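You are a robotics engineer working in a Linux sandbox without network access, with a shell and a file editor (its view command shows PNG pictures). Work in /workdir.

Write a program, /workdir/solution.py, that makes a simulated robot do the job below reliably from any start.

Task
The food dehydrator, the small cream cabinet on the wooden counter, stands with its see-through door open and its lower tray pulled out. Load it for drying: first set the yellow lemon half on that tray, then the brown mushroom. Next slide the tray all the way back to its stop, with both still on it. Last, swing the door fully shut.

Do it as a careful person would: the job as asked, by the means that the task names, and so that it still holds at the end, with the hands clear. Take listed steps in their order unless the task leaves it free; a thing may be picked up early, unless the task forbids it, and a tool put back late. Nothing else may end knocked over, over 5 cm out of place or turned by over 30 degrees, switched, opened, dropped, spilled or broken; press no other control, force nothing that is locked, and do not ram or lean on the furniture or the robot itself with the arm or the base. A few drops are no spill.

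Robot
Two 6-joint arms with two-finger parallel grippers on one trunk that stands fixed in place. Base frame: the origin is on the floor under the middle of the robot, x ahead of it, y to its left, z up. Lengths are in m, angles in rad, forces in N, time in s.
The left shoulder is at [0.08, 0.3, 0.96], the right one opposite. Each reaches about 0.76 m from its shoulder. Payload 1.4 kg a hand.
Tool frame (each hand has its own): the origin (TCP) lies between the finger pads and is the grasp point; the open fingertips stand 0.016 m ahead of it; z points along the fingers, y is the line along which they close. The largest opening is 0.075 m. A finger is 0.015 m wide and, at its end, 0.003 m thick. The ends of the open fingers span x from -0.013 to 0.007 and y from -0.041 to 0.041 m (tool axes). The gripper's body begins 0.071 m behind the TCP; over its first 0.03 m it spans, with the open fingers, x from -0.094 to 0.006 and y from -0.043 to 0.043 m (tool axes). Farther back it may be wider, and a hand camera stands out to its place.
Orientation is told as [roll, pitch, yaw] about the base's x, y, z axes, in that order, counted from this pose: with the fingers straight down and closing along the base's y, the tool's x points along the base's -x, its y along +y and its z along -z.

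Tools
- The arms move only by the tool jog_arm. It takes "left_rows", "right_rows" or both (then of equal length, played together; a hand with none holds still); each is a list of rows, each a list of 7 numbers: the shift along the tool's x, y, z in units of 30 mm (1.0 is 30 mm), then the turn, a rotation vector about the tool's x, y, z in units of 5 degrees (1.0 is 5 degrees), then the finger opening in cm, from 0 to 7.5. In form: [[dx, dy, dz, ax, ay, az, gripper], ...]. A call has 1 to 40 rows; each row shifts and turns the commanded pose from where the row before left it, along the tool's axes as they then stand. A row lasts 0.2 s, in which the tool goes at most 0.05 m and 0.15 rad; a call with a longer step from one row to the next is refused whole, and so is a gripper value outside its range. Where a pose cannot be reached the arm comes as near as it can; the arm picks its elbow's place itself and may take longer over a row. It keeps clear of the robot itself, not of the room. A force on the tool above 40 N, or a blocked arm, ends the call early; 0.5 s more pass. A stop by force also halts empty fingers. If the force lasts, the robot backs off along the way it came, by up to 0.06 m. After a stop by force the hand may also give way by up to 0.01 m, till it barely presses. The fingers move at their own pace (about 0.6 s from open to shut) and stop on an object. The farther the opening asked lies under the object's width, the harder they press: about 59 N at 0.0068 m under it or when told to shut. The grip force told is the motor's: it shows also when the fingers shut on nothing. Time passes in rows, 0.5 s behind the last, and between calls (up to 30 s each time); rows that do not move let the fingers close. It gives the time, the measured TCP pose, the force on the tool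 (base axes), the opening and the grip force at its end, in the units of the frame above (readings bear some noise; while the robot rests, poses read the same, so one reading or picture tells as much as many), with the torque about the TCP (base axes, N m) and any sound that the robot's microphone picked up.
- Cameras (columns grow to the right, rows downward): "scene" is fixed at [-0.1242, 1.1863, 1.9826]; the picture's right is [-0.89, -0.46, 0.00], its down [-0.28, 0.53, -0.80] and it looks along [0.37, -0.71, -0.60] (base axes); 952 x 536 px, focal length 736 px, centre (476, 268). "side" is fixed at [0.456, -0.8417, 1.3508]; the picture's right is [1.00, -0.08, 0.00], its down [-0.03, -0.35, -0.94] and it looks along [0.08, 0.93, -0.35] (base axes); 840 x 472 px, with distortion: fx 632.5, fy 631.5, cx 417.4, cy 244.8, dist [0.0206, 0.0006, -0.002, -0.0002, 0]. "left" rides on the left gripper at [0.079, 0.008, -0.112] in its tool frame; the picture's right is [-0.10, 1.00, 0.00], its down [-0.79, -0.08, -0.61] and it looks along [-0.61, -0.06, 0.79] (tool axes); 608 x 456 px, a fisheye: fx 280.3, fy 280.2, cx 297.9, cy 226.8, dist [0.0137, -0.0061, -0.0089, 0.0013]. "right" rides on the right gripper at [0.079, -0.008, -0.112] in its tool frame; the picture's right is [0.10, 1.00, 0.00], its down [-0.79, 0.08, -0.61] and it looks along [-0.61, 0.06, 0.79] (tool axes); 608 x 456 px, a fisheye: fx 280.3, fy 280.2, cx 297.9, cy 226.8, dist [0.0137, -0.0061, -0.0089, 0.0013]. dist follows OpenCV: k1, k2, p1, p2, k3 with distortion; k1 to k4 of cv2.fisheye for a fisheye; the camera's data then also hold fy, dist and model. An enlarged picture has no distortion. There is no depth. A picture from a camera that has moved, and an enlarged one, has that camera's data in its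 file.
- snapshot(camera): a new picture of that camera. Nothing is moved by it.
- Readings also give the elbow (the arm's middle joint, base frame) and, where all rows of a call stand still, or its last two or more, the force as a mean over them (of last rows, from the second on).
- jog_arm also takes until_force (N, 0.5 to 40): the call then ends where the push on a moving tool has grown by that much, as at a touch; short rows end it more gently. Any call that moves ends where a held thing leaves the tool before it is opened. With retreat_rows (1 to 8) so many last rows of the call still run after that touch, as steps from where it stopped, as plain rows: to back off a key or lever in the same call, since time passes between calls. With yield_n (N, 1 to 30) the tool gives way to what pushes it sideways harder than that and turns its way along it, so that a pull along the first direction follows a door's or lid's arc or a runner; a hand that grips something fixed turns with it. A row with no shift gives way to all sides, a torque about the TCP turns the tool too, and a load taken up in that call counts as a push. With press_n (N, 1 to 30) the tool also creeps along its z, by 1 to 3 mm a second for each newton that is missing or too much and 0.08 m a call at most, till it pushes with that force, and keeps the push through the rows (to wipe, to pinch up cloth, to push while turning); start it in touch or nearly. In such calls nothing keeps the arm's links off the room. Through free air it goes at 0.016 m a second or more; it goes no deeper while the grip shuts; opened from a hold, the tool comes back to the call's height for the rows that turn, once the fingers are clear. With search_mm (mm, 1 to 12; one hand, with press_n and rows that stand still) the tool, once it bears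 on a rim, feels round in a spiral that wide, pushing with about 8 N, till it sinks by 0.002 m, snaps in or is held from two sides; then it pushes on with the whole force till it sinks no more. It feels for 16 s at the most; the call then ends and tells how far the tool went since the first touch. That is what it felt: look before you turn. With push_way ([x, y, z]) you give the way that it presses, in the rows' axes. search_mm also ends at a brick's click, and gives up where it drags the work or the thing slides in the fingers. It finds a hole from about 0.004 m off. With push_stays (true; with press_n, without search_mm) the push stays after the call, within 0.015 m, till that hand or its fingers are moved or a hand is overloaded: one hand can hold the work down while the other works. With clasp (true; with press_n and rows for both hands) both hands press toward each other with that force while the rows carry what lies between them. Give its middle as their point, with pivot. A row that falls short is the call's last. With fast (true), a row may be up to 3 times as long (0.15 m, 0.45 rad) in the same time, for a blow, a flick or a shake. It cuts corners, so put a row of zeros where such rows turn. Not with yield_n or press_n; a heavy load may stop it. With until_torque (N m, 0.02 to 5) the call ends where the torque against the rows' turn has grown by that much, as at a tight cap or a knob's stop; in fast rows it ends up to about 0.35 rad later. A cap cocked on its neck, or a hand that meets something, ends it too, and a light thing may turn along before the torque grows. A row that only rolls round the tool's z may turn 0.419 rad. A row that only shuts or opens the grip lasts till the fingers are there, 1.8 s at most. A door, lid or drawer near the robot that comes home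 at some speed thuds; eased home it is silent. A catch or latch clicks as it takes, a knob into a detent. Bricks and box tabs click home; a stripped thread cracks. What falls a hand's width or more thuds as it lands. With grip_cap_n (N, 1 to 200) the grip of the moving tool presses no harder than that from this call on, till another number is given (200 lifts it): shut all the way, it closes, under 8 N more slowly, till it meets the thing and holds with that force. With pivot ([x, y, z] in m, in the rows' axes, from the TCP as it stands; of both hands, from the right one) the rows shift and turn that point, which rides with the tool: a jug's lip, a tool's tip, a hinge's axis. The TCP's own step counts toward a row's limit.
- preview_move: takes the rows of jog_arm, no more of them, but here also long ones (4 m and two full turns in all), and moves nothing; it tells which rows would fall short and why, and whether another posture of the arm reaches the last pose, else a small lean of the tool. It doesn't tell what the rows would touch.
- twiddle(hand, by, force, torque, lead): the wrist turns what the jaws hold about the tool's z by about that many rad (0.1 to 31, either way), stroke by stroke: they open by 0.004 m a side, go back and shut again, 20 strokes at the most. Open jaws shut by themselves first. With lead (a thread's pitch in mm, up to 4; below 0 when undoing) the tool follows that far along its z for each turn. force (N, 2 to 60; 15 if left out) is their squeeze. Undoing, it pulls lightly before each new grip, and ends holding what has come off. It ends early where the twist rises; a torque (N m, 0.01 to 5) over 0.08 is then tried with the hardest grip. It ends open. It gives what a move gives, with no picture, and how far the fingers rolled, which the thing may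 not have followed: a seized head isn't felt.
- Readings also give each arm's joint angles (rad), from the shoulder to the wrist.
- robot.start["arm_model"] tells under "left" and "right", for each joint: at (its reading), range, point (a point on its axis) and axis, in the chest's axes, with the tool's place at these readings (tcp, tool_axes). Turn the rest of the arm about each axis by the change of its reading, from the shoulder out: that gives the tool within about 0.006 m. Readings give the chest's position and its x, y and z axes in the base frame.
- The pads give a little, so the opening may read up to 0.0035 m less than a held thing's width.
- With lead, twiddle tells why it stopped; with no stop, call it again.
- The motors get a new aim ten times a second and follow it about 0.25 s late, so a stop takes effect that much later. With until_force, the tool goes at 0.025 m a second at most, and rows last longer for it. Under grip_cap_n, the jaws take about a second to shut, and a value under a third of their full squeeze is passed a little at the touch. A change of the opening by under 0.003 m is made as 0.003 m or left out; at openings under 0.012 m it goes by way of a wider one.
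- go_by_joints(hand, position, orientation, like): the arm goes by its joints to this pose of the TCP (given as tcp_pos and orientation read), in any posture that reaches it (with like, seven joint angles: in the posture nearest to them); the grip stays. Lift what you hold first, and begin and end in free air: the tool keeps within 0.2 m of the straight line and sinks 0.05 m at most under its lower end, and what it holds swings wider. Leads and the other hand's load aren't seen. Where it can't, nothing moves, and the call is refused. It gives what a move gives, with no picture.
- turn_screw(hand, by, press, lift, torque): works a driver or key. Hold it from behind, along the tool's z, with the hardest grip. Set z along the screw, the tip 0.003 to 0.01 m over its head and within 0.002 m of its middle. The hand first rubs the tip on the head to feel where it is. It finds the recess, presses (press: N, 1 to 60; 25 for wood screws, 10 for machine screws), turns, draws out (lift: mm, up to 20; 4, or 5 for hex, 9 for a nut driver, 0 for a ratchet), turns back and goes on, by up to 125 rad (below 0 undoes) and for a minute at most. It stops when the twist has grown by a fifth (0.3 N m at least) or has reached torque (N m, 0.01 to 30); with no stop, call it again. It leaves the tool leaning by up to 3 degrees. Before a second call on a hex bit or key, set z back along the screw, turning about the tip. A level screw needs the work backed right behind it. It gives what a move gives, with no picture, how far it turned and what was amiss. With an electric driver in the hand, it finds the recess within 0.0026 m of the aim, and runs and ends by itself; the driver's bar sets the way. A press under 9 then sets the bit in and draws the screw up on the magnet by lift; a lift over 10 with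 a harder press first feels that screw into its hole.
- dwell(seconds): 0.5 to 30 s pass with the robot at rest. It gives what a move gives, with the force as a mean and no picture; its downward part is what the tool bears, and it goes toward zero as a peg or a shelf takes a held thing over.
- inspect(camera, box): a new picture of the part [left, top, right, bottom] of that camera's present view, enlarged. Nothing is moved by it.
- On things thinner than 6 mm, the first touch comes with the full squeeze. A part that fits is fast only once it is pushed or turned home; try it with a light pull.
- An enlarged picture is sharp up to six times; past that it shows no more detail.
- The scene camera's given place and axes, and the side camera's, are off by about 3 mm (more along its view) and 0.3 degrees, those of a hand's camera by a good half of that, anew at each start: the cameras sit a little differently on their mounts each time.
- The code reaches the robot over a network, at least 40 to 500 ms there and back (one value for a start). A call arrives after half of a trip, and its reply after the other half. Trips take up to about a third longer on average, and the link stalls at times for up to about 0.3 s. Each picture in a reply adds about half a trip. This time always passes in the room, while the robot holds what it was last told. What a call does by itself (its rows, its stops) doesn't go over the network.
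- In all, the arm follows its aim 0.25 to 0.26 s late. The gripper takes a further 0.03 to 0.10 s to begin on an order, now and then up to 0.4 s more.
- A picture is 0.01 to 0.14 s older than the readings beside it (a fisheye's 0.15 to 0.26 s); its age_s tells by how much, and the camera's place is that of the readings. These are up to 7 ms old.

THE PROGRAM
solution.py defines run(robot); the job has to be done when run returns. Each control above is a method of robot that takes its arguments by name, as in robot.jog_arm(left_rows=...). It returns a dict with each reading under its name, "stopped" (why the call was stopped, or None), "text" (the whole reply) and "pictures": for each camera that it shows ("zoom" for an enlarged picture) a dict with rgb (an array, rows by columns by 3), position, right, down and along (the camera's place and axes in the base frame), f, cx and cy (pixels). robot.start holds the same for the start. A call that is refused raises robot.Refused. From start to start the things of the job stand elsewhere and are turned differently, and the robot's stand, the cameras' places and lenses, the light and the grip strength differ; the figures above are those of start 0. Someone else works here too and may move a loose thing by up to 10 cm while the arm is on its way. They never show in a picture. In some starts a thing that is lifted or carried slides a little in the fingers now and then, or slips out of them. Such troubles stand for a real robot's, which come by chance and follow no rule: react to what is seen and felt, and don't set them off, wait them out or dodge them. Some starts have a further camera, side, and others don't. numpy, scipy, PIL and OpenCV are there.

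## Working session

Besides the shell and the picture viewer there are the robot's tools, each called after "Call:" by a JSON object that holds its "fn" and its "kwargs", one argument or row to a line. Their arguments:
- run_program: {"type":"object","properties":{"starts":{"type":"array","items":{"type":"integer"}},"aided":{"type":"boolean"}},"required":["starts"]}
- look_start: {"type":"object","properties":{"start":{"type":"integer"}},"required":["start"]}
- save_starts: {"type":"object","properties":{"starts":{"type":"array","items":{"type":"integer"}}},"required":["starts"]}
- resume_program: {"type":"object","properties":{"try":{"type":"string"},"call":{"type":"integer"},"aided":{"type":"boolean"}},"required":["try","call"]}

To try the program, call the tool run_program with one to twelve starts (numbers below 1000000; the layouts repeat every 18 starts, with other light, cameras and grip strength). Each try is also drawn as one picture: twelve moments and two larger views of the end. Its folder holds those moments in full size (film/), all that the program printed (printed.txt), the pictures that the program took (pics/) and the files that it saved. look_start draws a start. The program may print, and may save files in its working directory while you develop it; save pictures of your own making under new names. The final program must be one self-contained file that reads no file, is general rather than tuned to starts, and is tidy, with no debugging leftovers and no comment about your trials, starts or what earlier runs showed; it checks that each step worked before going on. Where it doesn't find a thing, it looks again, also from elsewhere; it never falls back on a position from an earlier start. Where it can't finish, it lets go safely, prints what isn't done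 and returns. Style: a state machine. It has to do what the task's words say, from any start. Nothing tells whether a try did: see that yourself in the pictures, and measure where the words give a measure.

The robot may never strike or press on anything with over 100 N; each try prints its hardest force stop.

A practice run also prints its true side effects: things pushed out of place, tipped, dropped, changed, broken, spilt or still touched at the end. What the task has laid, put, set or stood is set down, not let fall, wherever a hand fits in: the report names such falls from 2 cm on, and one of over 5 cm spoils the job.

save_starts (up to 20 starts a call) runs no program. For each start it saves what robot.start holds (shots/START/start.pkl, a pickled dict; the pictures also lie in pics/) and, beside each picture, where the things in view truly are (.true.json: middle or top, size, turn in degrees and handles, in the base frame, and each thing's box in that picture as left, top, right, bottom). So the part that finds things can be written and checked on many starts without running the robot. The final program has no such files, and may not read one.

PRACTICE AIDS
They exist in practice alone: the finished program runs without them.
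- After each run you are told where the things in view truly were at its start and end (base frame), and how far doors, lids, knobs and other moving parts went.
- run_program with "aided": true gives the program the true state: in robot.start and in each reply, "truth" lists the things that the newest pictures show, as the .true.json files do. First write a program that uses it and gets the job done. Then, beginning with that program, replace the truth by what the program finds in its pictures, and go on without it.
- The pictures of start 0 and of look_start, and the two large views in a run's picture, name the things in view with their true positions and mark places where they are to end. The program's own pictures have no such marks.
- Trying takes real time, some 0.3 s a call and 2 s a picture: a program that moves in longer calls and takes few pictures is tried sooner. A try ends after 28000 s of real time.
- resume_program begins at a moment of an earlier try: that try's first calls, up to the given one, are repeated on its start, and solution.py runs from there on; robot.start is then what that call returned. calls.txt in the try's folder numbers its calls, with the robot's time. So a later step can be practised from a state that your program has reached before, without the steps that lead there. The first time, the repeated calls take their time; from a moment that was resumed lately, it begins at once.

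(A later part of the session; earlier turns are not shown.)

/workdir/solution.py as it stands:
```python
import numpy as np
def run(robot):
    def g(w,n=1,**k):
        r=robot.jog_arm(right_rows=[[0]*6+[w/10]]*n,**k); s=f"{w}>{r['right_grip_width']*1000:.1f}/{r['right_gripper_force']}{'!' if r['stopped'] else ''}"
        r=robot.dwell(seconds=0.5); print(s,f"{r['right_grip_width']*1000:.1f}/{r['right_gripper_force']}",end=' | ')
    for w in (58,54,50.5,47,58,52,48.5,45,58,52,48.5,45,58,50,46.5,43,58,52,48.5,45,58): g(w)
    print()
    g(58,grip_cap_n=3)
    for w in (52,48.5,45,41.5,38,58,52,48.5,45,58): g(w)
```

```bash
cd /workdir/dev; ls; wc -l src/*.py; cat mk.sh; cat src/00_head.py src/50_control.py
```

```text
_sol.py
a.png
base.py
cam.py
ed.py
fitdims.py
lib.py
m_scene0.png
m_scene1.png
m_scene2.png
m_side0.png
m_side1.png
m_side2.png
mk.sh
mont.py
src
summ.py
t_cab.py
t_col.py
t_col2.py
t_hand.py
t_hyst.py
t_lag.py
t_lay.py
t_plan.py
t_plan2.py
t_prof.py
t_room.py
t_things.py
x_dev.py
x_hyst.py
x_touch.py
  171 src/00_head.py
   99 src/10_arm.py
  144 src/20_view.py
  187 src/30_cabinet.py
  200 src/40_things.py
  134 src/50_control.py
  259 src/60_plan.py
  296 src/80_job.py
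 1490 total
#!/bin/bash
# mk.sh extra1.py ... : library + extras -> solution.py
cd /workdir/dev; cat src/[0-8]*.py "$@" > ../solution.py; python3 -m py_compile ../solution.py && echo built; rm -rf ../__pycache__
"""Load the food dehydrator: lemon half, then mushroom, on the lower tray; tray in; door shut.

The fixed cameras find the cabinet, the food and what stands in the way. The motors' readings
miss the hand's true pose by millimetres and degrees, so every grasp, set-down and push is
aimed with the hand's own camera. The job itself is the state machine in class Job.

Cabinet frame: the origin is on the counter under the middle of the cabinet's front face,
X points into the cabinet, Y to the left as seen from the front, Z up. Lengths are in m.
"""
from collections import Counter
from dataclasses import dataclass, replace
from typing import Callable, NamedTuple

import cv2
import numpy as np
from scipy.linalg import block_diag
from scipy.spatial.transform import Rotation

# ------------------------------------------------------------------ sizes of things

COUNTER_HEIGHT = 0.90
COUNTER_AHEAD, COUNTER_BESIDE = 0.225, 0.225    # its top runs on this far before the cabinet and left of its middle
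CABINET_DEPTH, CABINET_HALF_WIDTH, CABINET_HEIGHT = 0.26, 0.14, 0.26
CABINET_WALL, CAVITY_TOP = 0.01, 0.19
TRAY_DEPTH, TRAY_HALF_WIDTH = 0.216, 0.124
TRAY_BOTTOM, TRAY_MESH, TRAY_RIM = 0.040, 0.043, 0.050
TRAY_HOME = 0.022                   # X of a tray's front rim when it is at its stop
TRAY_TRAVEL = 0.17
TRAY_SPACING = 0.075                # the upper tray lies this much higher
TAB_DEPTH, TAB_HALF_WIDTH, TAB_BOTTOM = 0.02, 0.03, 0.045
HINGE = np.array([-0.007, 0.138, 0.0])
DOOR_WIDTH, DOOR_TOP, DOOR_HALF_THICKNESS = 0.276, 0.195, 0.003
DOOR_WIDEST = np.radians(110)
HANDLE_RADIUS, HANDLE_STANDOFF = 0.254, 0.036

UP = np.array([0.0, 0.0, 1.0])


# ------------------------------------------------------------------ geometry

FINGERS_DOWN = np.diag([-1.0, 1.0, -1.0])


def unit(v):
    return v / (np.linalg.norm(v, axis=-1, keepdims=True) + 1e-12)


def turn(rotvec):
    return Rotation.from_rotvec(rotvec).as_matrix()


def rotvec(matrix):
    return Rotation.from_matrix(matrix).as_rotvec()


def heading(yaw):
    yaw = np.asarray(yaw, float)
    return np.stack([np.cos(yaw), np.sin(yaw), np.zeros_like(yaw)], -1)


def tool_axes(yaw, tilt, roll=0.0):
    """Tool axes with the fingers raised by `tilt` from straight down toward the heading `yaw`."""
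    yaw, tilt, roll = np.broadcast_arrays(yaw, tilt, roll)
    angles = np.stack([yaw, -tilt, -roll], -1).reshape(-1, 3)
    axes = Rotation.from_euler("ZYZ", angles).as_matrix() @ FINGERS_DOWN
    return axes.reshape(yaw.shape + (3, 3))


@dataclass(frozen=True)
class Box:
    """A box from `low` to `high` in a frame that stands at `origin`, turned by `yaw`."""
    origin: np.ndarray
    yaw: float
    low: tuple
    high: tuple

    def local(self, points):
        return (points - self.origin) @ turn(UP * self.yaw)

    def distance(self, points):
        p = self.local(points)
        out = np.maximum(np.array(self.low) - p, p - np.array(self.high))
        return np.linalg.norm(np.maximum(out, 0), axis=-1) + np.minimum(out.max(-1), 0)

    def hides(self, eye, points):
        """Whether the box lies between the eye and each of the points."""
        start = self.local(eye)
        way = self.local(points) - start + 1e-12
        a = (np.array(self.low) + 5e-4 - start) / way
        b = (np.array(self.high) - 5e-4 - start) / way
        enter, leave = np.minimum(a, b).max(-1), np.maximum(a, b).min(-1)
        return (enter < leave) & (enter < 1) & (leave > 0)


@dataclass(frozen=True)
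class Post:
    """An upright cylinder that stands at `foot`."""
    foot: np.ndarray
    radius: float
    height: float

    def distance(self, points):
        p = points - self.foot
        side = np.hypot(p[..., 0], p[..., 1]) - self.radius
        end = np.maximum(p[..., 2] - self.height, -p[..., 2])
        return np.hypot(np.maximum(side, 0), np.maximum(end, 0)) + np.minimum(np.maximum(side, end), 0)


@dataclass(frozen=True)
class Balls:
    centres: np.ndarray
    radii: np.ndarray

    def distance(self, points):
        squares = np.sum(points ** 2, -1)[..., None] - 2 * points @ self.centres.T + np.sum(self.centres ** 2, -1)
        return (np.sqrt(np.maximum(squares, 0)) - self.radii).min(-1)


@dataclass(frozen=True)
class Cabinet:
    """Where the dehydrator stands, how far its lower tray is out and its door is open."""
    origin: np.ndarray
    yaw: float = 0.0
    tray_out: float = TRAY_TRAVEL
    door_angle: float = DOOR_WIDEST

    @property
    def axes(self):
        return turn(UP * self.yaw)

    @property
    def tray_front(self):
        return TRAY_HOME - self.tray_out

    def point(self, local):
        return self.origin + np.asarray(local) @ self.axes.T

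    def local(self, points):
        return (points - self.origin) @ self.axes

    def box(self, low, high):
        return Box(self.origin, self.yaw, low, high)

    def shell(self):
        d, w, t = CABINET_DEPTH, CABINET_HALF_WIDTH, CABINET_WALL
        return [self.box((0, -w, CAVITY_TOP), (d, w, CABINET_HEIGHT)),
                self.box((0, -w, 0), (d, t - w, CAVITY_TOP + t)),
                self.box((0, w - t, 0), (d, w, CAVITY_TOP + t)),
                self.box((d - t, -w, 0), (d, w, CAVITY_TOP + t))]

    def tray(self, upper=False):
        """The tray's plate and its tab."""
        x, z = (TRAY_HOME, TRAY_SPACING) if upper else (self.tray_front, 0.0)
        return [self.box((x, -TRAY_HALF_WIDTH, z + TRAY_BOTTOM), (x + TRAY_DEPTH, TRAY_HALF_WIDTH, z + TRAY_RIM)),
                self.box((x - TAB_DEPTH, -TAB_HALF_WIDTH, z + TAB_BOTTOM), (x, TAB_HALF_WIDTH, z + TRAY_RIM))]

    def door(self):
        """The pane and its handle, in a frame whose -Y runs along the door and -X out of it."""
        hinge, yaw, t = self.point(HINGE), self.yaw - self.door_angle, DOOR_HALF_THICKNESS
        return [Box(hinge, yaw, (-t, -DOOR_WIDTH, 0.003), (t, 0, DOOR_TOP)),
                Box(hinge, yaw, (-HANDLE_STANDOFF, -HANDLE_RADIUS - 0.006, 0.055), (0, 0.006 - HANDLE_RADIUS, 0.145))]

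    def dial(self):
        return self.box((-0.024, -0.11, 0.21), (0, -0.07, 0.25))

    def counter(self, piled=0.0):
        return self.box((-COUNTER_AHEAD, -2.0, -1.0), (0.5, COUNTER_BESIDE, piled))

    def off_limits(self):
        """The room past the counter's end, where other furniture stands."""
        return [self.box((-0.25, 0.35, -1.0), (0.5, 2.0, -0.03)), self.box((-0.17, 0.40, -0.03), (0.5, 2.0, 0.22))]


# ------------------------------------------------------------------ moving an arm

ROW_SHIFT, ROW_TURN, MOST_ROWS = 0.03, np.radians(5), 40
FREE, CAREFUL, CREEP = 0.028, 0.012, 0.005          # tool travel in one row
FRICTION_LAG = np.radians([0.17, 0.65, 0.42, 0.38, 0.28, 0.3])      # each joint trails its command by so much
FIRST_DOUBT = np.concatenate([np.radians([1.0, 1.0, 1.2, 2.5, 2.5, 2.5]), [0.007, 0.007, 0.003]])
DRIFT = np.concatenate([np.radians([0.3, 0.3, 0.4, 0.8, 0.8, 0.8]), [0.001, 0.001, 0.001]])


class Blocked(Exception):
    """A move met something or lost its load, or no free way was found."""


def shifted(pose, shift):
    return pose[0] + shift, pose[1]


class Arm:
    """One arm. Its poses are the hand's true ones, as far as the sightings so far tell."""

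    def __init__(self, robot, hand, readings):
        self.robot, self.hand, self.readings = robot, hand, readings
        self.kinematics = Kinematics(robot.start, hand)
        self.errors, self.covariance = np.zeros(len(FIRST_DOUBT)), np.diag(FIRST_DOUBT ** 2)
        self.opening = self.width
        self.aim = self.reading()       # the reading that the present command gives in free air
        self.drag = np.zeros(6)         # which way friction holds each joint back, from -1 to 1

    @property
    def width(self):
        return float(np.clip(self.readings[f"{self.hand}_grip_width"], 0, WIDE_OPEN))

    @property
    def force(self):
        return np.array(self.readings[f"{self.hand}_wrist_force"])

    def reading(self):
        angles = self.readings[f"{self.hand}_orientation"]
        axes = Rotation.from_euler("xyz", angles).as_matrix() @ FINGERS_DOWN
        return np.array(self.readings[f"{self.hand}_tcp_pos"]), axes

    def pose(self):
        tcp, axes = self.reading()
        error = self.kinematics.effect(tcp, axes) @ self.errors
        return tcp + error[3:], turn(error[:3]) @ axes

    def balls(self):
        return self.kinematics.balls(*self.pose(), self.width)

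    def bulk(self):
        """The arm as an obstacle to the other one."""
        centres, radii = self.balls()
        keep = [2, 14, 22, 34, 37, *range(-11, -3)]
        return Balls(centres[keep], np.maximum(radii[keep], 0.05))

    def reading_for(self, tcp, axes):
        read_tcp, read_axes = tcp, axes
        for _ in range(3):
            error = self.kinematics.effect(read_tcp, read_axes) @ self.errors
            read_tcp, read_axes = tcp - error[3:], turn(-error[:3]) @ axes
        return read_tcp, read_axes

    def command(self):
        tcp, axes = self.aim
        lead = self.kinematics.effect(tcp, axes)[:, :6] @ (FRICTION_LAG * self.drag)
        return tcp + lead[3:], turn(lead[:3]) @ axes

    def jog(self, rows, **limits):
        """Play rows of [shift, turn]."""
        rows = [[*map(float, row), 100 * self.opening] for row in rows]
        for first in range(0, len(rows), MOST_ROWS):
            reply = self.robot.jog_arm(**{f"{self.hand}_rows": rows[first:first + MOST_ROWS]}, **limits)
            self.readings.update(reply)
            if reply["stopped"] or "out of reach" in reply["text"]:
                self.aim = self.reading()
            if reply["stopped"]:
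                raise Blocked(f"the {self.hand} arm was stopped: {reply['stopped']}")

    def follow(self, poses, step):
        """Go through the poses in straight lines, leading each joint by what friction takes."""
        rows, travel, command = [], 0.0, self.command()
        for pose in poses:
            (tcp, axes), (to_tcp, to_axes) = self.aim, self.reading_for(*pose)
            shift, twist = to_tcp - tcp, rotvec(to_axes @ axes.T)
            count = int(max(np.linalg.norm(shift) / step, np.linalg.norm(twist) / min(5 * step, 0.1))) + 1
            for share in np.arange(1, count + 1) / count:
                self.aim = tcp + share * shift, turn(share * twist) @ axes
                effect = self.kinematics.effect(*self.aim)[:, :6]
                joints = np.linalg.lstsq(effect, np.concatenate([twist, shift]) / count, rcond=1e-3)[0]
                self.drag = np.clip(self.drag + 8 * joints / FRICTION_LAG, -1, 1)
                (was, was_axes), command = command, self.command()
                rows.append(np.concatenate([(command[0] - was) @ was_axes / ROW_SHIFT,
                                            rotvec(was_axes.T @ command[1]) / ROW_TURN]))
            travel += np.linalg.norm(shift) + 0.15 * np.linalg.norm(twist)
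        self.covariance = self.covariance + np.diag(DRIFT ** 2) * (min(travel, 0.3) / 0.3)
        self.jog(rows + [np.zeros(6)])

    def go(self, poses, step, within=0.004):
        """Go through the poses in free air, then make up for what the soft joints leave of the last one."""
        self.follow(poses, step)
        for _ in range(3):
            self.aim = self.reading()
            if self.miss(poses[-1]) < within:
                break
            self.follow(poses[-1:], CAREFUL)

    def miss(self, pose):
        tcp, axes = self.pose()
        return max(np.linalg.norm(pose[0] - tcp), 0.1 * np.linalg.norm(rotvec(pose[1] @ axes.T)))

    def grip(self, opening, **limits):
        self.opening = float(np.clip(opening, 0, WIDE_OPEN))
        self.jog([np.zeros(6)] * 3, **limits)

    def snapshot(self):
        return self.robot.snapshot(camera=self.hand)["pictures"][self.hand]

    def view(self, picture):
        """A picture just taken by this hand, with its camera where it truly is."""
        (read_tcp, read_axes), (tcp, axes) = self.reading(), self.pose()
        twist = axes @ read_axes.T
        return hand_view(moved(picture, twist, tcp + twist @ (picture["position"] - read_tcp)), tcp, axes, self.width)

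    def sight(self, view, cabinet, tray_spread=0.001):
        """Learn the arm's errors from the cabinet in a hand picture; returns the tray's travel, or None."""
        effect = self.kinematics.effect(*self.reading())
        change, covariance, share = sight_cabinet(view, self.pose()[0], cabinet, effect, self.covariance, tray_spread)
        if share < 0.55:
            return None
        self.errors = self.errors + change[:-1]
        self.covariance = covariance[:-1, :-1] + np.diag(DRIFT ** 2) * 0.1
        return cabinet.tray_out + change[-1]
```

```bash
cd /workdir/dev; cat src/80_job.py; cat x_dev.py
```

```text
# ------------------------------------------------------------------ the job

FOOD = (LEMON, MUSHROOM)            # in the order in which they go on the tray
LOOKOUTS = [((-0.30, -0.26, 0.17), 10, 42), ((-0.30, -0.16, 0.15), 5, 44), ((-0.30, -0.40, 0.17), 15, 40)]
GRIP_FORCE = 5.0
MOST_VISITS = 14


class Job:
    """The state machine. Each state is a method that returns the next state, or None at the end."""

    def __init__(self, robot):
        self.robot = robot
        readings = dict(robot.start)
        self.arms = self.left, self.right = [Arm(robot, hand, readings) for hand in ("left", "right")]
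        self.cameras = {}           # fixed cameras: name -> (whole view, its small turn and shift)
        self.cabinet = None
        self.cans = None
        self.feet = {}              # where each food was last seen
        self.lookout = 0
        self.kind = self.grasp = self.load = self.placing = None
        self.tray_in = self.door_shut = False

    def run(self):
        state, visits = self.locate, Counter()
        while state:
            visits[state] += 1
            if visits[state] > MOST_VISITS:
                state = self.give_up
            try:
                state = state()
            except Blocked as trouble:
                print(trouble)
                state = self.recover

    # ---- looking and moving

    def fixed_view(self, picture):
        view = View(picture)
        for arm in self.arms:
            view.block(*arm.balls(), 0.012)
        return view

    def close_ups(self, low, high):
        """Enlarged pictures of a box in the cabinet's frame, from the fixed cameras that see it."""
        corners = self.cabinet.point(np.stack(combinations(*zip(low, high)), 1))
        views = []
        for name, (whole, error) in self.cameras.items():
            uv = np.clip(whole.project(corners), 0, [whole.width, whole.height])
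            if np.ptp(uv, axis=0).min() > 40:
                box = [int(edge) for edge in (*uv.min(0), *uv.max(0))]
                picture = self.robot.inspect(camera=name, box=box)["pictures"]["zoom"]
                views.append(self.fixed_view(moved(picture, turn(error[:3]), picture["position"] + error[3:])))
        return views

    def look(self, arm, tray_spread=0.001):
        """Take a hand picture and sight the cabinet in it; returns the view and whether that worked."""
        picture = arm.snapshot()
        view = arm.view(picture)
        if arm is self.right and self.load:
            tcp, axes = arm.pose()
            view.block([tcp + axes @ (self.load.foot + self.load.kind.middle * self.load.up)], [self.load.kind.radius], 0)
        tray_out = arm.sight(view, self.cabinet, tray_spread)
        if tray_out is not None and tray_spread > 0.001:
            self.cabinet = replace(self.cabinet, tray_out=tray_out)
        return arm.view(picture), tray_out is not None

    def solids(self, arm, without=()):
        """All that the arm has to keep clear of, but for the counter, the lower tray and the door."""
        cabinet = self.cabinet
        fixed = cabinet.shell() + cabinet.tray(upper=True) + [cabinet.dial()] + cabinet.off_limits()
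        cans = [cabinet.counter(piled=CAN.height)] if self.cans is None else self.cans
        food = [kind.post(foot) for kind, foot in self.feet.items() if kind not in without]
        return fixed + cans + food + [other.bulk() for other in self.arms if other is not arm]

    def move(self, arm, goal, within=0.004):
        load = self.load if arm is self.right else None
        solids = self.solids(arm) + [self.cabinet.counter()] + self.cabinet.tray() + self.cabinet.door()
        arm.go(plan_path(arm, goal, arm.opening, solids, load), CAREFUL if load else FREE, within)

    def withdraw(self, arm):
        """Bring the hand to where it is out of the way and has a view of the cabinet."""
        spot, yaw, tilt = LOOKOUTS[self.lookout % len(LOOKOUTS)]
        if arm is self.left:
            spot, yaw, tilt = (-0.34, 0.22, 0.17), -20, 45
        self.move(arm, (self.cabinet.point(spot), tool_axes(self.cabinet.yaw + np.radians(yaw), np.radians(tilt))), 0.02)

    def press_home(self, arm, pose, inward):
        """Push on in short steps from the pose until the hand gets no farther; returns how far it got."""
        reached = []
        for depth in np.arange(0, 0.03, 0.003):
            arm.follow([shifted(pose, depth * inward)], CREEP)
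            reached.append((arm.pose()[0] - pose[0]) @ inward)
            if -arm.force @ inward > 30 or (len(reached) > 3 and reached[-1] - reached[-3] < 0.0015):
                break
        return reached[-1]

    def on_tray(self, kind):
        return kind in self.feet and self.cabinet.local(self.feet[kind])[2] > TRAY_MESH / 2

    def holds(self):
        return abs(self.right.width - self.kind.width + 0.004) < 0.012

    # ---- states

    def locate(self):
        """Find the cabinet and its open door with the fixed cameras."""
        pictures = {name: picture for name, picture in self.robot.start["pictures"].items() if name in ("scene", "side")}
        views = [self.fixed_view(picture) for picture in pictures.values()]
        cabinet, errors, share = refine_cabinet(views, search_cabinet(views, self.robot.start["chest position"]))
        if share < 0.55:
            return self.give_up
        self.cabinet, self.cameras = cabinet, dict(zip(pictures, zip(views, errors)))
        angles = DOOR_WIDEST - np.radians(np.arange(40))
        scores = door_angle_scores(self.close_ups((-0.3, 0.0, 0.0), (0.0, 0.27, DOOR_TOP)), cabinet, angles)
        self.cabinet = replace(cabinet, door_angle=angles[np.argmax(scores + 0.15 * angles)])
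        return self.survey

    def survey(self):
        """Look over the counter and the tray, and choose the next step by what is seen."""
        self.withdraw(self.right)
        view, sighted = self.look(self.right, tray_spread=0.006)
        if not sighted:
            self.lookout += 1
            return self.survey
        views = [view] + self.close_ups((-COUNTER_AHEAD, -0.62, 0.0), (0.05, 0.13, 0.05))
        self.cans = find_cans(views, self.cabinet)
        found = {kind: find_food(views, self.cabinet, kind) for kind in FOOD}
        self.feet = {kind: foot for kind, (foot, score) in found.items() if score > 0.4}
        self.kind = next((kind for kind in FOOD if not self.on_tray(kind)), None)
        if self.kind is None:
            return self.push_tray
        if self.kind not in self.feet:
            self.lookout += 1
            return self.survey
        return self.approach

    def plan_placing(self, load):
        solids = self.solids(self.right, without=[load.kind]) + [self.cabinet.counter()] + self.cabinet.door()
        waiting = [kind for kind in FOOD if kind is not load.kind and not self.on_tray(kind)]
        return plan_placing(self.right, load, self.cabinet, solids, *waiting)

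    def approach(self):
        """Choose a grasp that also allows setting the food down, and bring the open hand before it."""
        arm, kind, cabinet = self.right, self.kind, self.cabinet
        solids = self.solids(arm, without=[kind]) + cabinet.tray() + cabinet.door()
        grasps = plan_grasps(arm, kind, self.feet[kind], cabinet.counter(), solids)
        grasps = sorted(grasps, key=lambda grasp: 0.004 * abs(grasp.load.level_tilt - USUAL_TILT) - grasp.merit)[:5]
        self.grasp = max(grasps, key=lambda grasp: min(grasp.merit, self.plan_placing(grasp.load).merit) + grasp.merit)
        if self.grasp.merit < -0.004:
            self.lookout += 1
            raise Blocked(f"no way to take the {kind.name}")
        arm.grip(WIDE_OPEN if self.grasp.merit > 0.012 else kind.release)
        self.move(arm, shifted(grasp_pose(kind, self.feet[kind], self.grasp.axes), self.grasp.approach))
        return self.take

    def take(self):
        """Aim with the hand's camera, close in on the food and grip it lightly."""
        arm, kind, grasp = self.right, self.kind, self.grasp
        view, _ = self.look(arm)
        foot = spot_food(view, self.cabinet, kind, self.feet[kind])
        if foot is None:
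            return self.survey
        pose = grasp_pose(kind, foot, grasp.axes)
        arm.go([shifted(pose, grasp.approach), shifted(pose, 0.35 * grasp.approach)], CAREFUL, 0.002)
        for _ in range(3):
            arm.follow([pose], CREEP)
            foot = spot_food(arm.view(arm.snapshot()), self.cabinet, kind, foot)
            if foot is None:
                break
            pose = grasp_pose(kind, foot, grasp.axes)
            if np.linalg.norm(pose[0] - arm.pose()[0]) < 0.004:
                break
            arm.aim = arm.reading()
        if foot is not None:
            self.feet[kind] = foot
            self.load = load_of(kind, foot, arm.pose())
            arm.grip(kind.width - 0.0035, grip_cap_n=GRIP_FORCE)
            if self.holds():
                del self.feet[kind]
                arm.follow([shifted(pose, 0.008 * UP), shifted(pose, 0.6 * grasp.approach + 0.008 * UP)], CREEP)
                return self.carry
            self.load = None
            arm.grip(kind.release)
        arm.follow([shifted(pose, grasp.approach)], CAREFUL)
        return self.survey

    def check_load(self, view):
        """See where the food sits in the fingers; returns whether it was seen there."""
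        tcp, axes = self.right.pose()
        up = axes @ self.load.up
        squeezed = replace(self.kind, profile=self.kind.profile * [min((self.right.width + 0.0015) / self.kind.width, 1), 1])
        foot = spot_food(view, self.cabinet, squeezed, tcp + axes @ self.load.foot, up)
        if foot is not None:
            self.load = load_of(self.kind, foot, (tcp, axes), up)
        return foot is not None

    def carry(self):
        """Bring the food, low over the counter, to just above a free spot on the tray."""
        arm = self.right
        if not self.holds():
            return self.recover
        self.check_load(arm.view(arm.snapshot()))
        self.placing = self.plan_placing(self.load)
        self.move(arm, shifted(resting_pose(self.load, self.placing.spot, self.placing.axes), HOVER * UP))
        return self.set_down

    def set_down(self):
        """Lower the food until it rests on the tray, let go and lift the hand off."""
        arm, kind, (spot, axes, _) = self.right, self.kind, self.placing
        view, _ = self.look(arm)
        if not self.holds():
            return self.recover
        self.check_load(view)
        pose = resting_pose(self.load, spot, axes)
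        arm.go([shifted(pose, 0.012 * UP)], CREEP, 0.002)
        arm.follow([shifted(pose, -0.002 * UP)], CREEP)
        for depth in (0.005, 0.008):
            if arm.pose()[0][2] > pose[0][2] + 0.002:
                arm.follow([shifted(pose, -depth * UP)], CREEP)
        tcp, axes = arm.pose()
        self.feet[kind], self.load = tcp + axes @ self.load.foot, None
        arm.grip(kind.release)
        arm.follow([shifted(pose, HOVER * UP)], CREEP)
        return self.survey

    def push_tray(self):
        """Push the tray by its front rim to its stop."""
        arm, cabinet = self.right, self.cabinet
        inward = cabinet.axes[:, 0]
        push = plan_push(arm, cabinet, self.solids(arm, without=FOOD) + [cabinet.counter()] + cabinet.door())
        arm.grip(PUSH_OPENING)
        self.move(arm, shifted(push.home, -(cabinet.tray_out + RUN_UP) * inward))
        self.look(arm, tray_spread=0.003)
        travel = self.cabinet.tray_out
        arm.go([shifted(push.home, -(travel + 0.015) * inward)], CREEP, 0.002)
        arm.follow([shifted(push.home, -0.008 * inward)], 0.008)
        self.press_home(arm, shifted(push.home, -0.005 * inward), inward)
        self.cabinet = replace(self.cabinet, tray_out=max((push.home[0] - arm.pose()[0]) @ inward, 0.0))
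        arm.go([shifted(push.home, -(self.cabinet.tray_out + 0.06) * inward)], CAREFUL, 0.01)
        view, sighted = self.look(arm, tray_spread=0.005)
        self.feet = {kind: foot + (travel - self.cabinet.tray_out) * inward for kind, foot in self.feet.items()}
        seen = [spot_food(view, self.cabinet, kind, self.feet[kind]) is not None for kind in FOOD]
        if self.cabinet.tray_out > 0.01:
            return self.push_tray
        self.tray_in = True
        self.withdraw(arm)
        return self.swing_door

    def swing_door(self):
        """Push the door toward shut with the arm that gets it farthest."""
        cabinet = self.cabinet
        swing = max((plan_swing(arm, cabinet, self.solids(arm) + [cabinet.counter()]) for arm in self.arms),
                    key=lambda plan: plan.merit)
        arm, inward = swing.arm, heading(cabinet.yaw - swing.end_angle)
        if len(swing.poses) < 2:
            raise Blocked("no way to push the door")
        arm.grip(0.0, grip_cap_n=15)
        self.move(arm, swing.poses[0], 0.01)
        self.look(arm)
        if swing.end_angle > 0:
            arm.follow(swing.poses, CAREFUL)
        else:
            arm.follow(swing.poses[:-1], CAREFUL)
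            self.press_home(arm, shifted(swing.poses[-1], -0.006 * inward), inward)
        arm.follow([shifted(swing.poses[-1], -0.04 * inward)], CAREFUL)
        self.cabinet = replace(self.cabinet, door_angle=swing.end_angle)
        self.withdraw(arm)
        return self.check_door

    def check_door(self):
        views = [self.look(arm)[0] for arm in self.arms] + self.close_ups((-0.2, -0.15, 0.0), (0.0, 0.15, DOOR_TOP))
        angles = np.radians(np.arange(0, 110, 0.5))
        scores = door_angle_scores(views, self.cabinet, angles)
        self.cabinet = replace(self.cabinet, door_angle=angles[np.argmax(scores)])
        self.door_shut = self.cabinet.door_angle < np.radians(1.2)
        return None if self.door_shut else self.swing_door

    def recover(self):
        """After a stop or a slip, go on from what is left."""
        if self.load and self.holds():
            return self.carry
        if self.load:
            self.load = None
            self.right.grip(self.kind.release)
        return self.check_door if self.tray_in else self.survey

    def give_up(self):
        print("Not done.")
        return None


def run(robot):
    Job(robot).run()


# ---- dev harness
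import pickle, time as _time, traceback
_LOG=[]; _OUT=open('dev.txt','w'); _TRUTH={}; _RD={}
def _say(*a): print(*a,file=_OUT,flush=True)
np.set_printoptions(precision=1,suppress=True,linewidth=220)
def _pack(r):
    r=dict(r)
    if r.get('pictures'): r['pictures']={k:{**p,'rgb':None} for k,p in r['pictures'].items()}
    return r
class _Rec:
    def __init__(s,r):
        s.r=r; s.start=r.start; s.Refused=r.Refused; _LOG.append(('start',{},_pack(r.start))); s.note(r.start)
    def note(s,r):
        for t in r.get('truth') or []: _TRUTH[t['name']]=t
        _RD.update(r)
    def __getattr__(s,n):
        def f(**k):
            r=getattr(s.r,n)(**k); _LOG.append((n,k,_pack(r))); s.note(r)
            if n=='jog_arm':
                odd={a:b for a,b in r.items() if not any(w in a for w in('tcp_pos','orientation','wrist_','grip','joint','elbow','chest','time','text','pictures','truth','mean force')) and b}
                if odd: _say('    !',len(_LOG)-1,odd)
            return r
        return f
def _mm(p): return (np.asarray(p)*1000).round(1)
def _wrap(owner,name,show):
    f=owner[name] if isinstance(owner,dict) else getattr(owner,name)
    def g(*a,**k):
        r=f(*a,**k); _say('   ',name,f'#{len(_LOG)-1}',show(r,*a,**k)); return r
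    if isinstance(owner,dict): owner[name]=g
    else: setattr(owner,name,g)
def _tr(kind,cab):
    t=_TRUTH.get(kind.name); h=_TRUTH.get('dehydrator door')
    if not t or not h: return ''
    return f"true {_mm(np.array(t['centre'])-[0,0,kind.height/2]-(np.array(h['pivot'])-HINGE))} tilt {t.get('tilt')}"
def _ang(R): return np.degrees([np.arctan2(R[1,2],R[0,2]),np.arccos(-R[2,2])]).round(1)
_J=[None]
def _loc(p): return _mm(_J[0].cabinet.local(p))
G=globals()
_wrap(G,'find_food',lambda r,v,c,k,*a:f'{k.name} {_mm(c.local(r[0]))} score {r[1]:.2f} {r[2:]} {_tr(k,c)}')
_wrap(G,'spot_food',lambda r,v,c,k,f,*a:f'{k.name} {None if r is None else (_mm(c.local(r)),_mm(r-f))} {_tr(k,c)}')
_wrap(G,'find_cans',lambda r,v,c,*a:[_mm(c.local(p.foot))[:2].tolist() for p in r])
_wrap(G,'sight_cabinet',lambda r,v,tcp,c,e,*a:f'share {r[2]:.2f} shift {_mm((e@r[0][:-1])[3:])} turn {np.degrees((e@r[0][:-1])[:3])} tray {1000*(c.tray_out+r[0][-1]):.1f} true {_TRUTH.get("lower dehydrator tray",{}).get("now")}')
_wrap(G,'door_angle_scores',lambda r,v,c,a:f'{np.degrees(a[r.argmax()]):.1f} {r.max():.2f} true {_TRUTH.get("dehydrator door",{}).get("now")}')
_wrap(Arm,'follow',lambda r,a,P,st,*x,**k:f'{a.hand[0]} at {_loc(a.pose()[0])} {_ang(a.pose()[1])} miss {_mm(a.pose()[0]-P[-1][0])} F {a.force} w {a.width*1000:.1f} f {a.readings[a.hand+"_gripper_force"]}')
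_wrap(Arm,'grip',lambda r,a,o,**k:f'{a.hand[0]} {o} w {a.width*1000:.1f} f {a.readings[a.hand+"_gripper_force"]}')
def run(robot):
    rec=_Rec(robot); job=Job(rec); _J[0]=job
    import inspect as _i
    src=[n for n in vars(Job) if callable(getattr(Job,n))]
    for n in src[src.index('locate'):]:
        if len(_i.signature(getattr(Job,n)).parameters)>1: continue
        def mk(n,f):
            def g():
                _say(n,f't={_RD.get("time")}', *([f'grasp {_ang(job.grasp.axes)} app {_mm(job.grasp.approach)} merit {job.grasp.merit*1000:.0f}'] if n=='take' else []),*([f'spot {_loc(job.placing.spot)} {_ang(job.placing.axes)} merit {job.placing.merit*1000:.0f} foot {_mm(job.load.foot)}'] if n=='set_down' else []))
                try: return f()
                except Blocked as e: _say('   BLOCKED',e); raise
            return g
        setattr(job,n,mk(n,getattr(job,n)))
    try: job.run()
    except Exception: _say(traceback.format_exc()); raise
    finally:
        _say('end',_RD.get('time'))
        if type(robot).__name__!='Replay': pickle.dump(_LOG,open('log.pkl','wb'))
```

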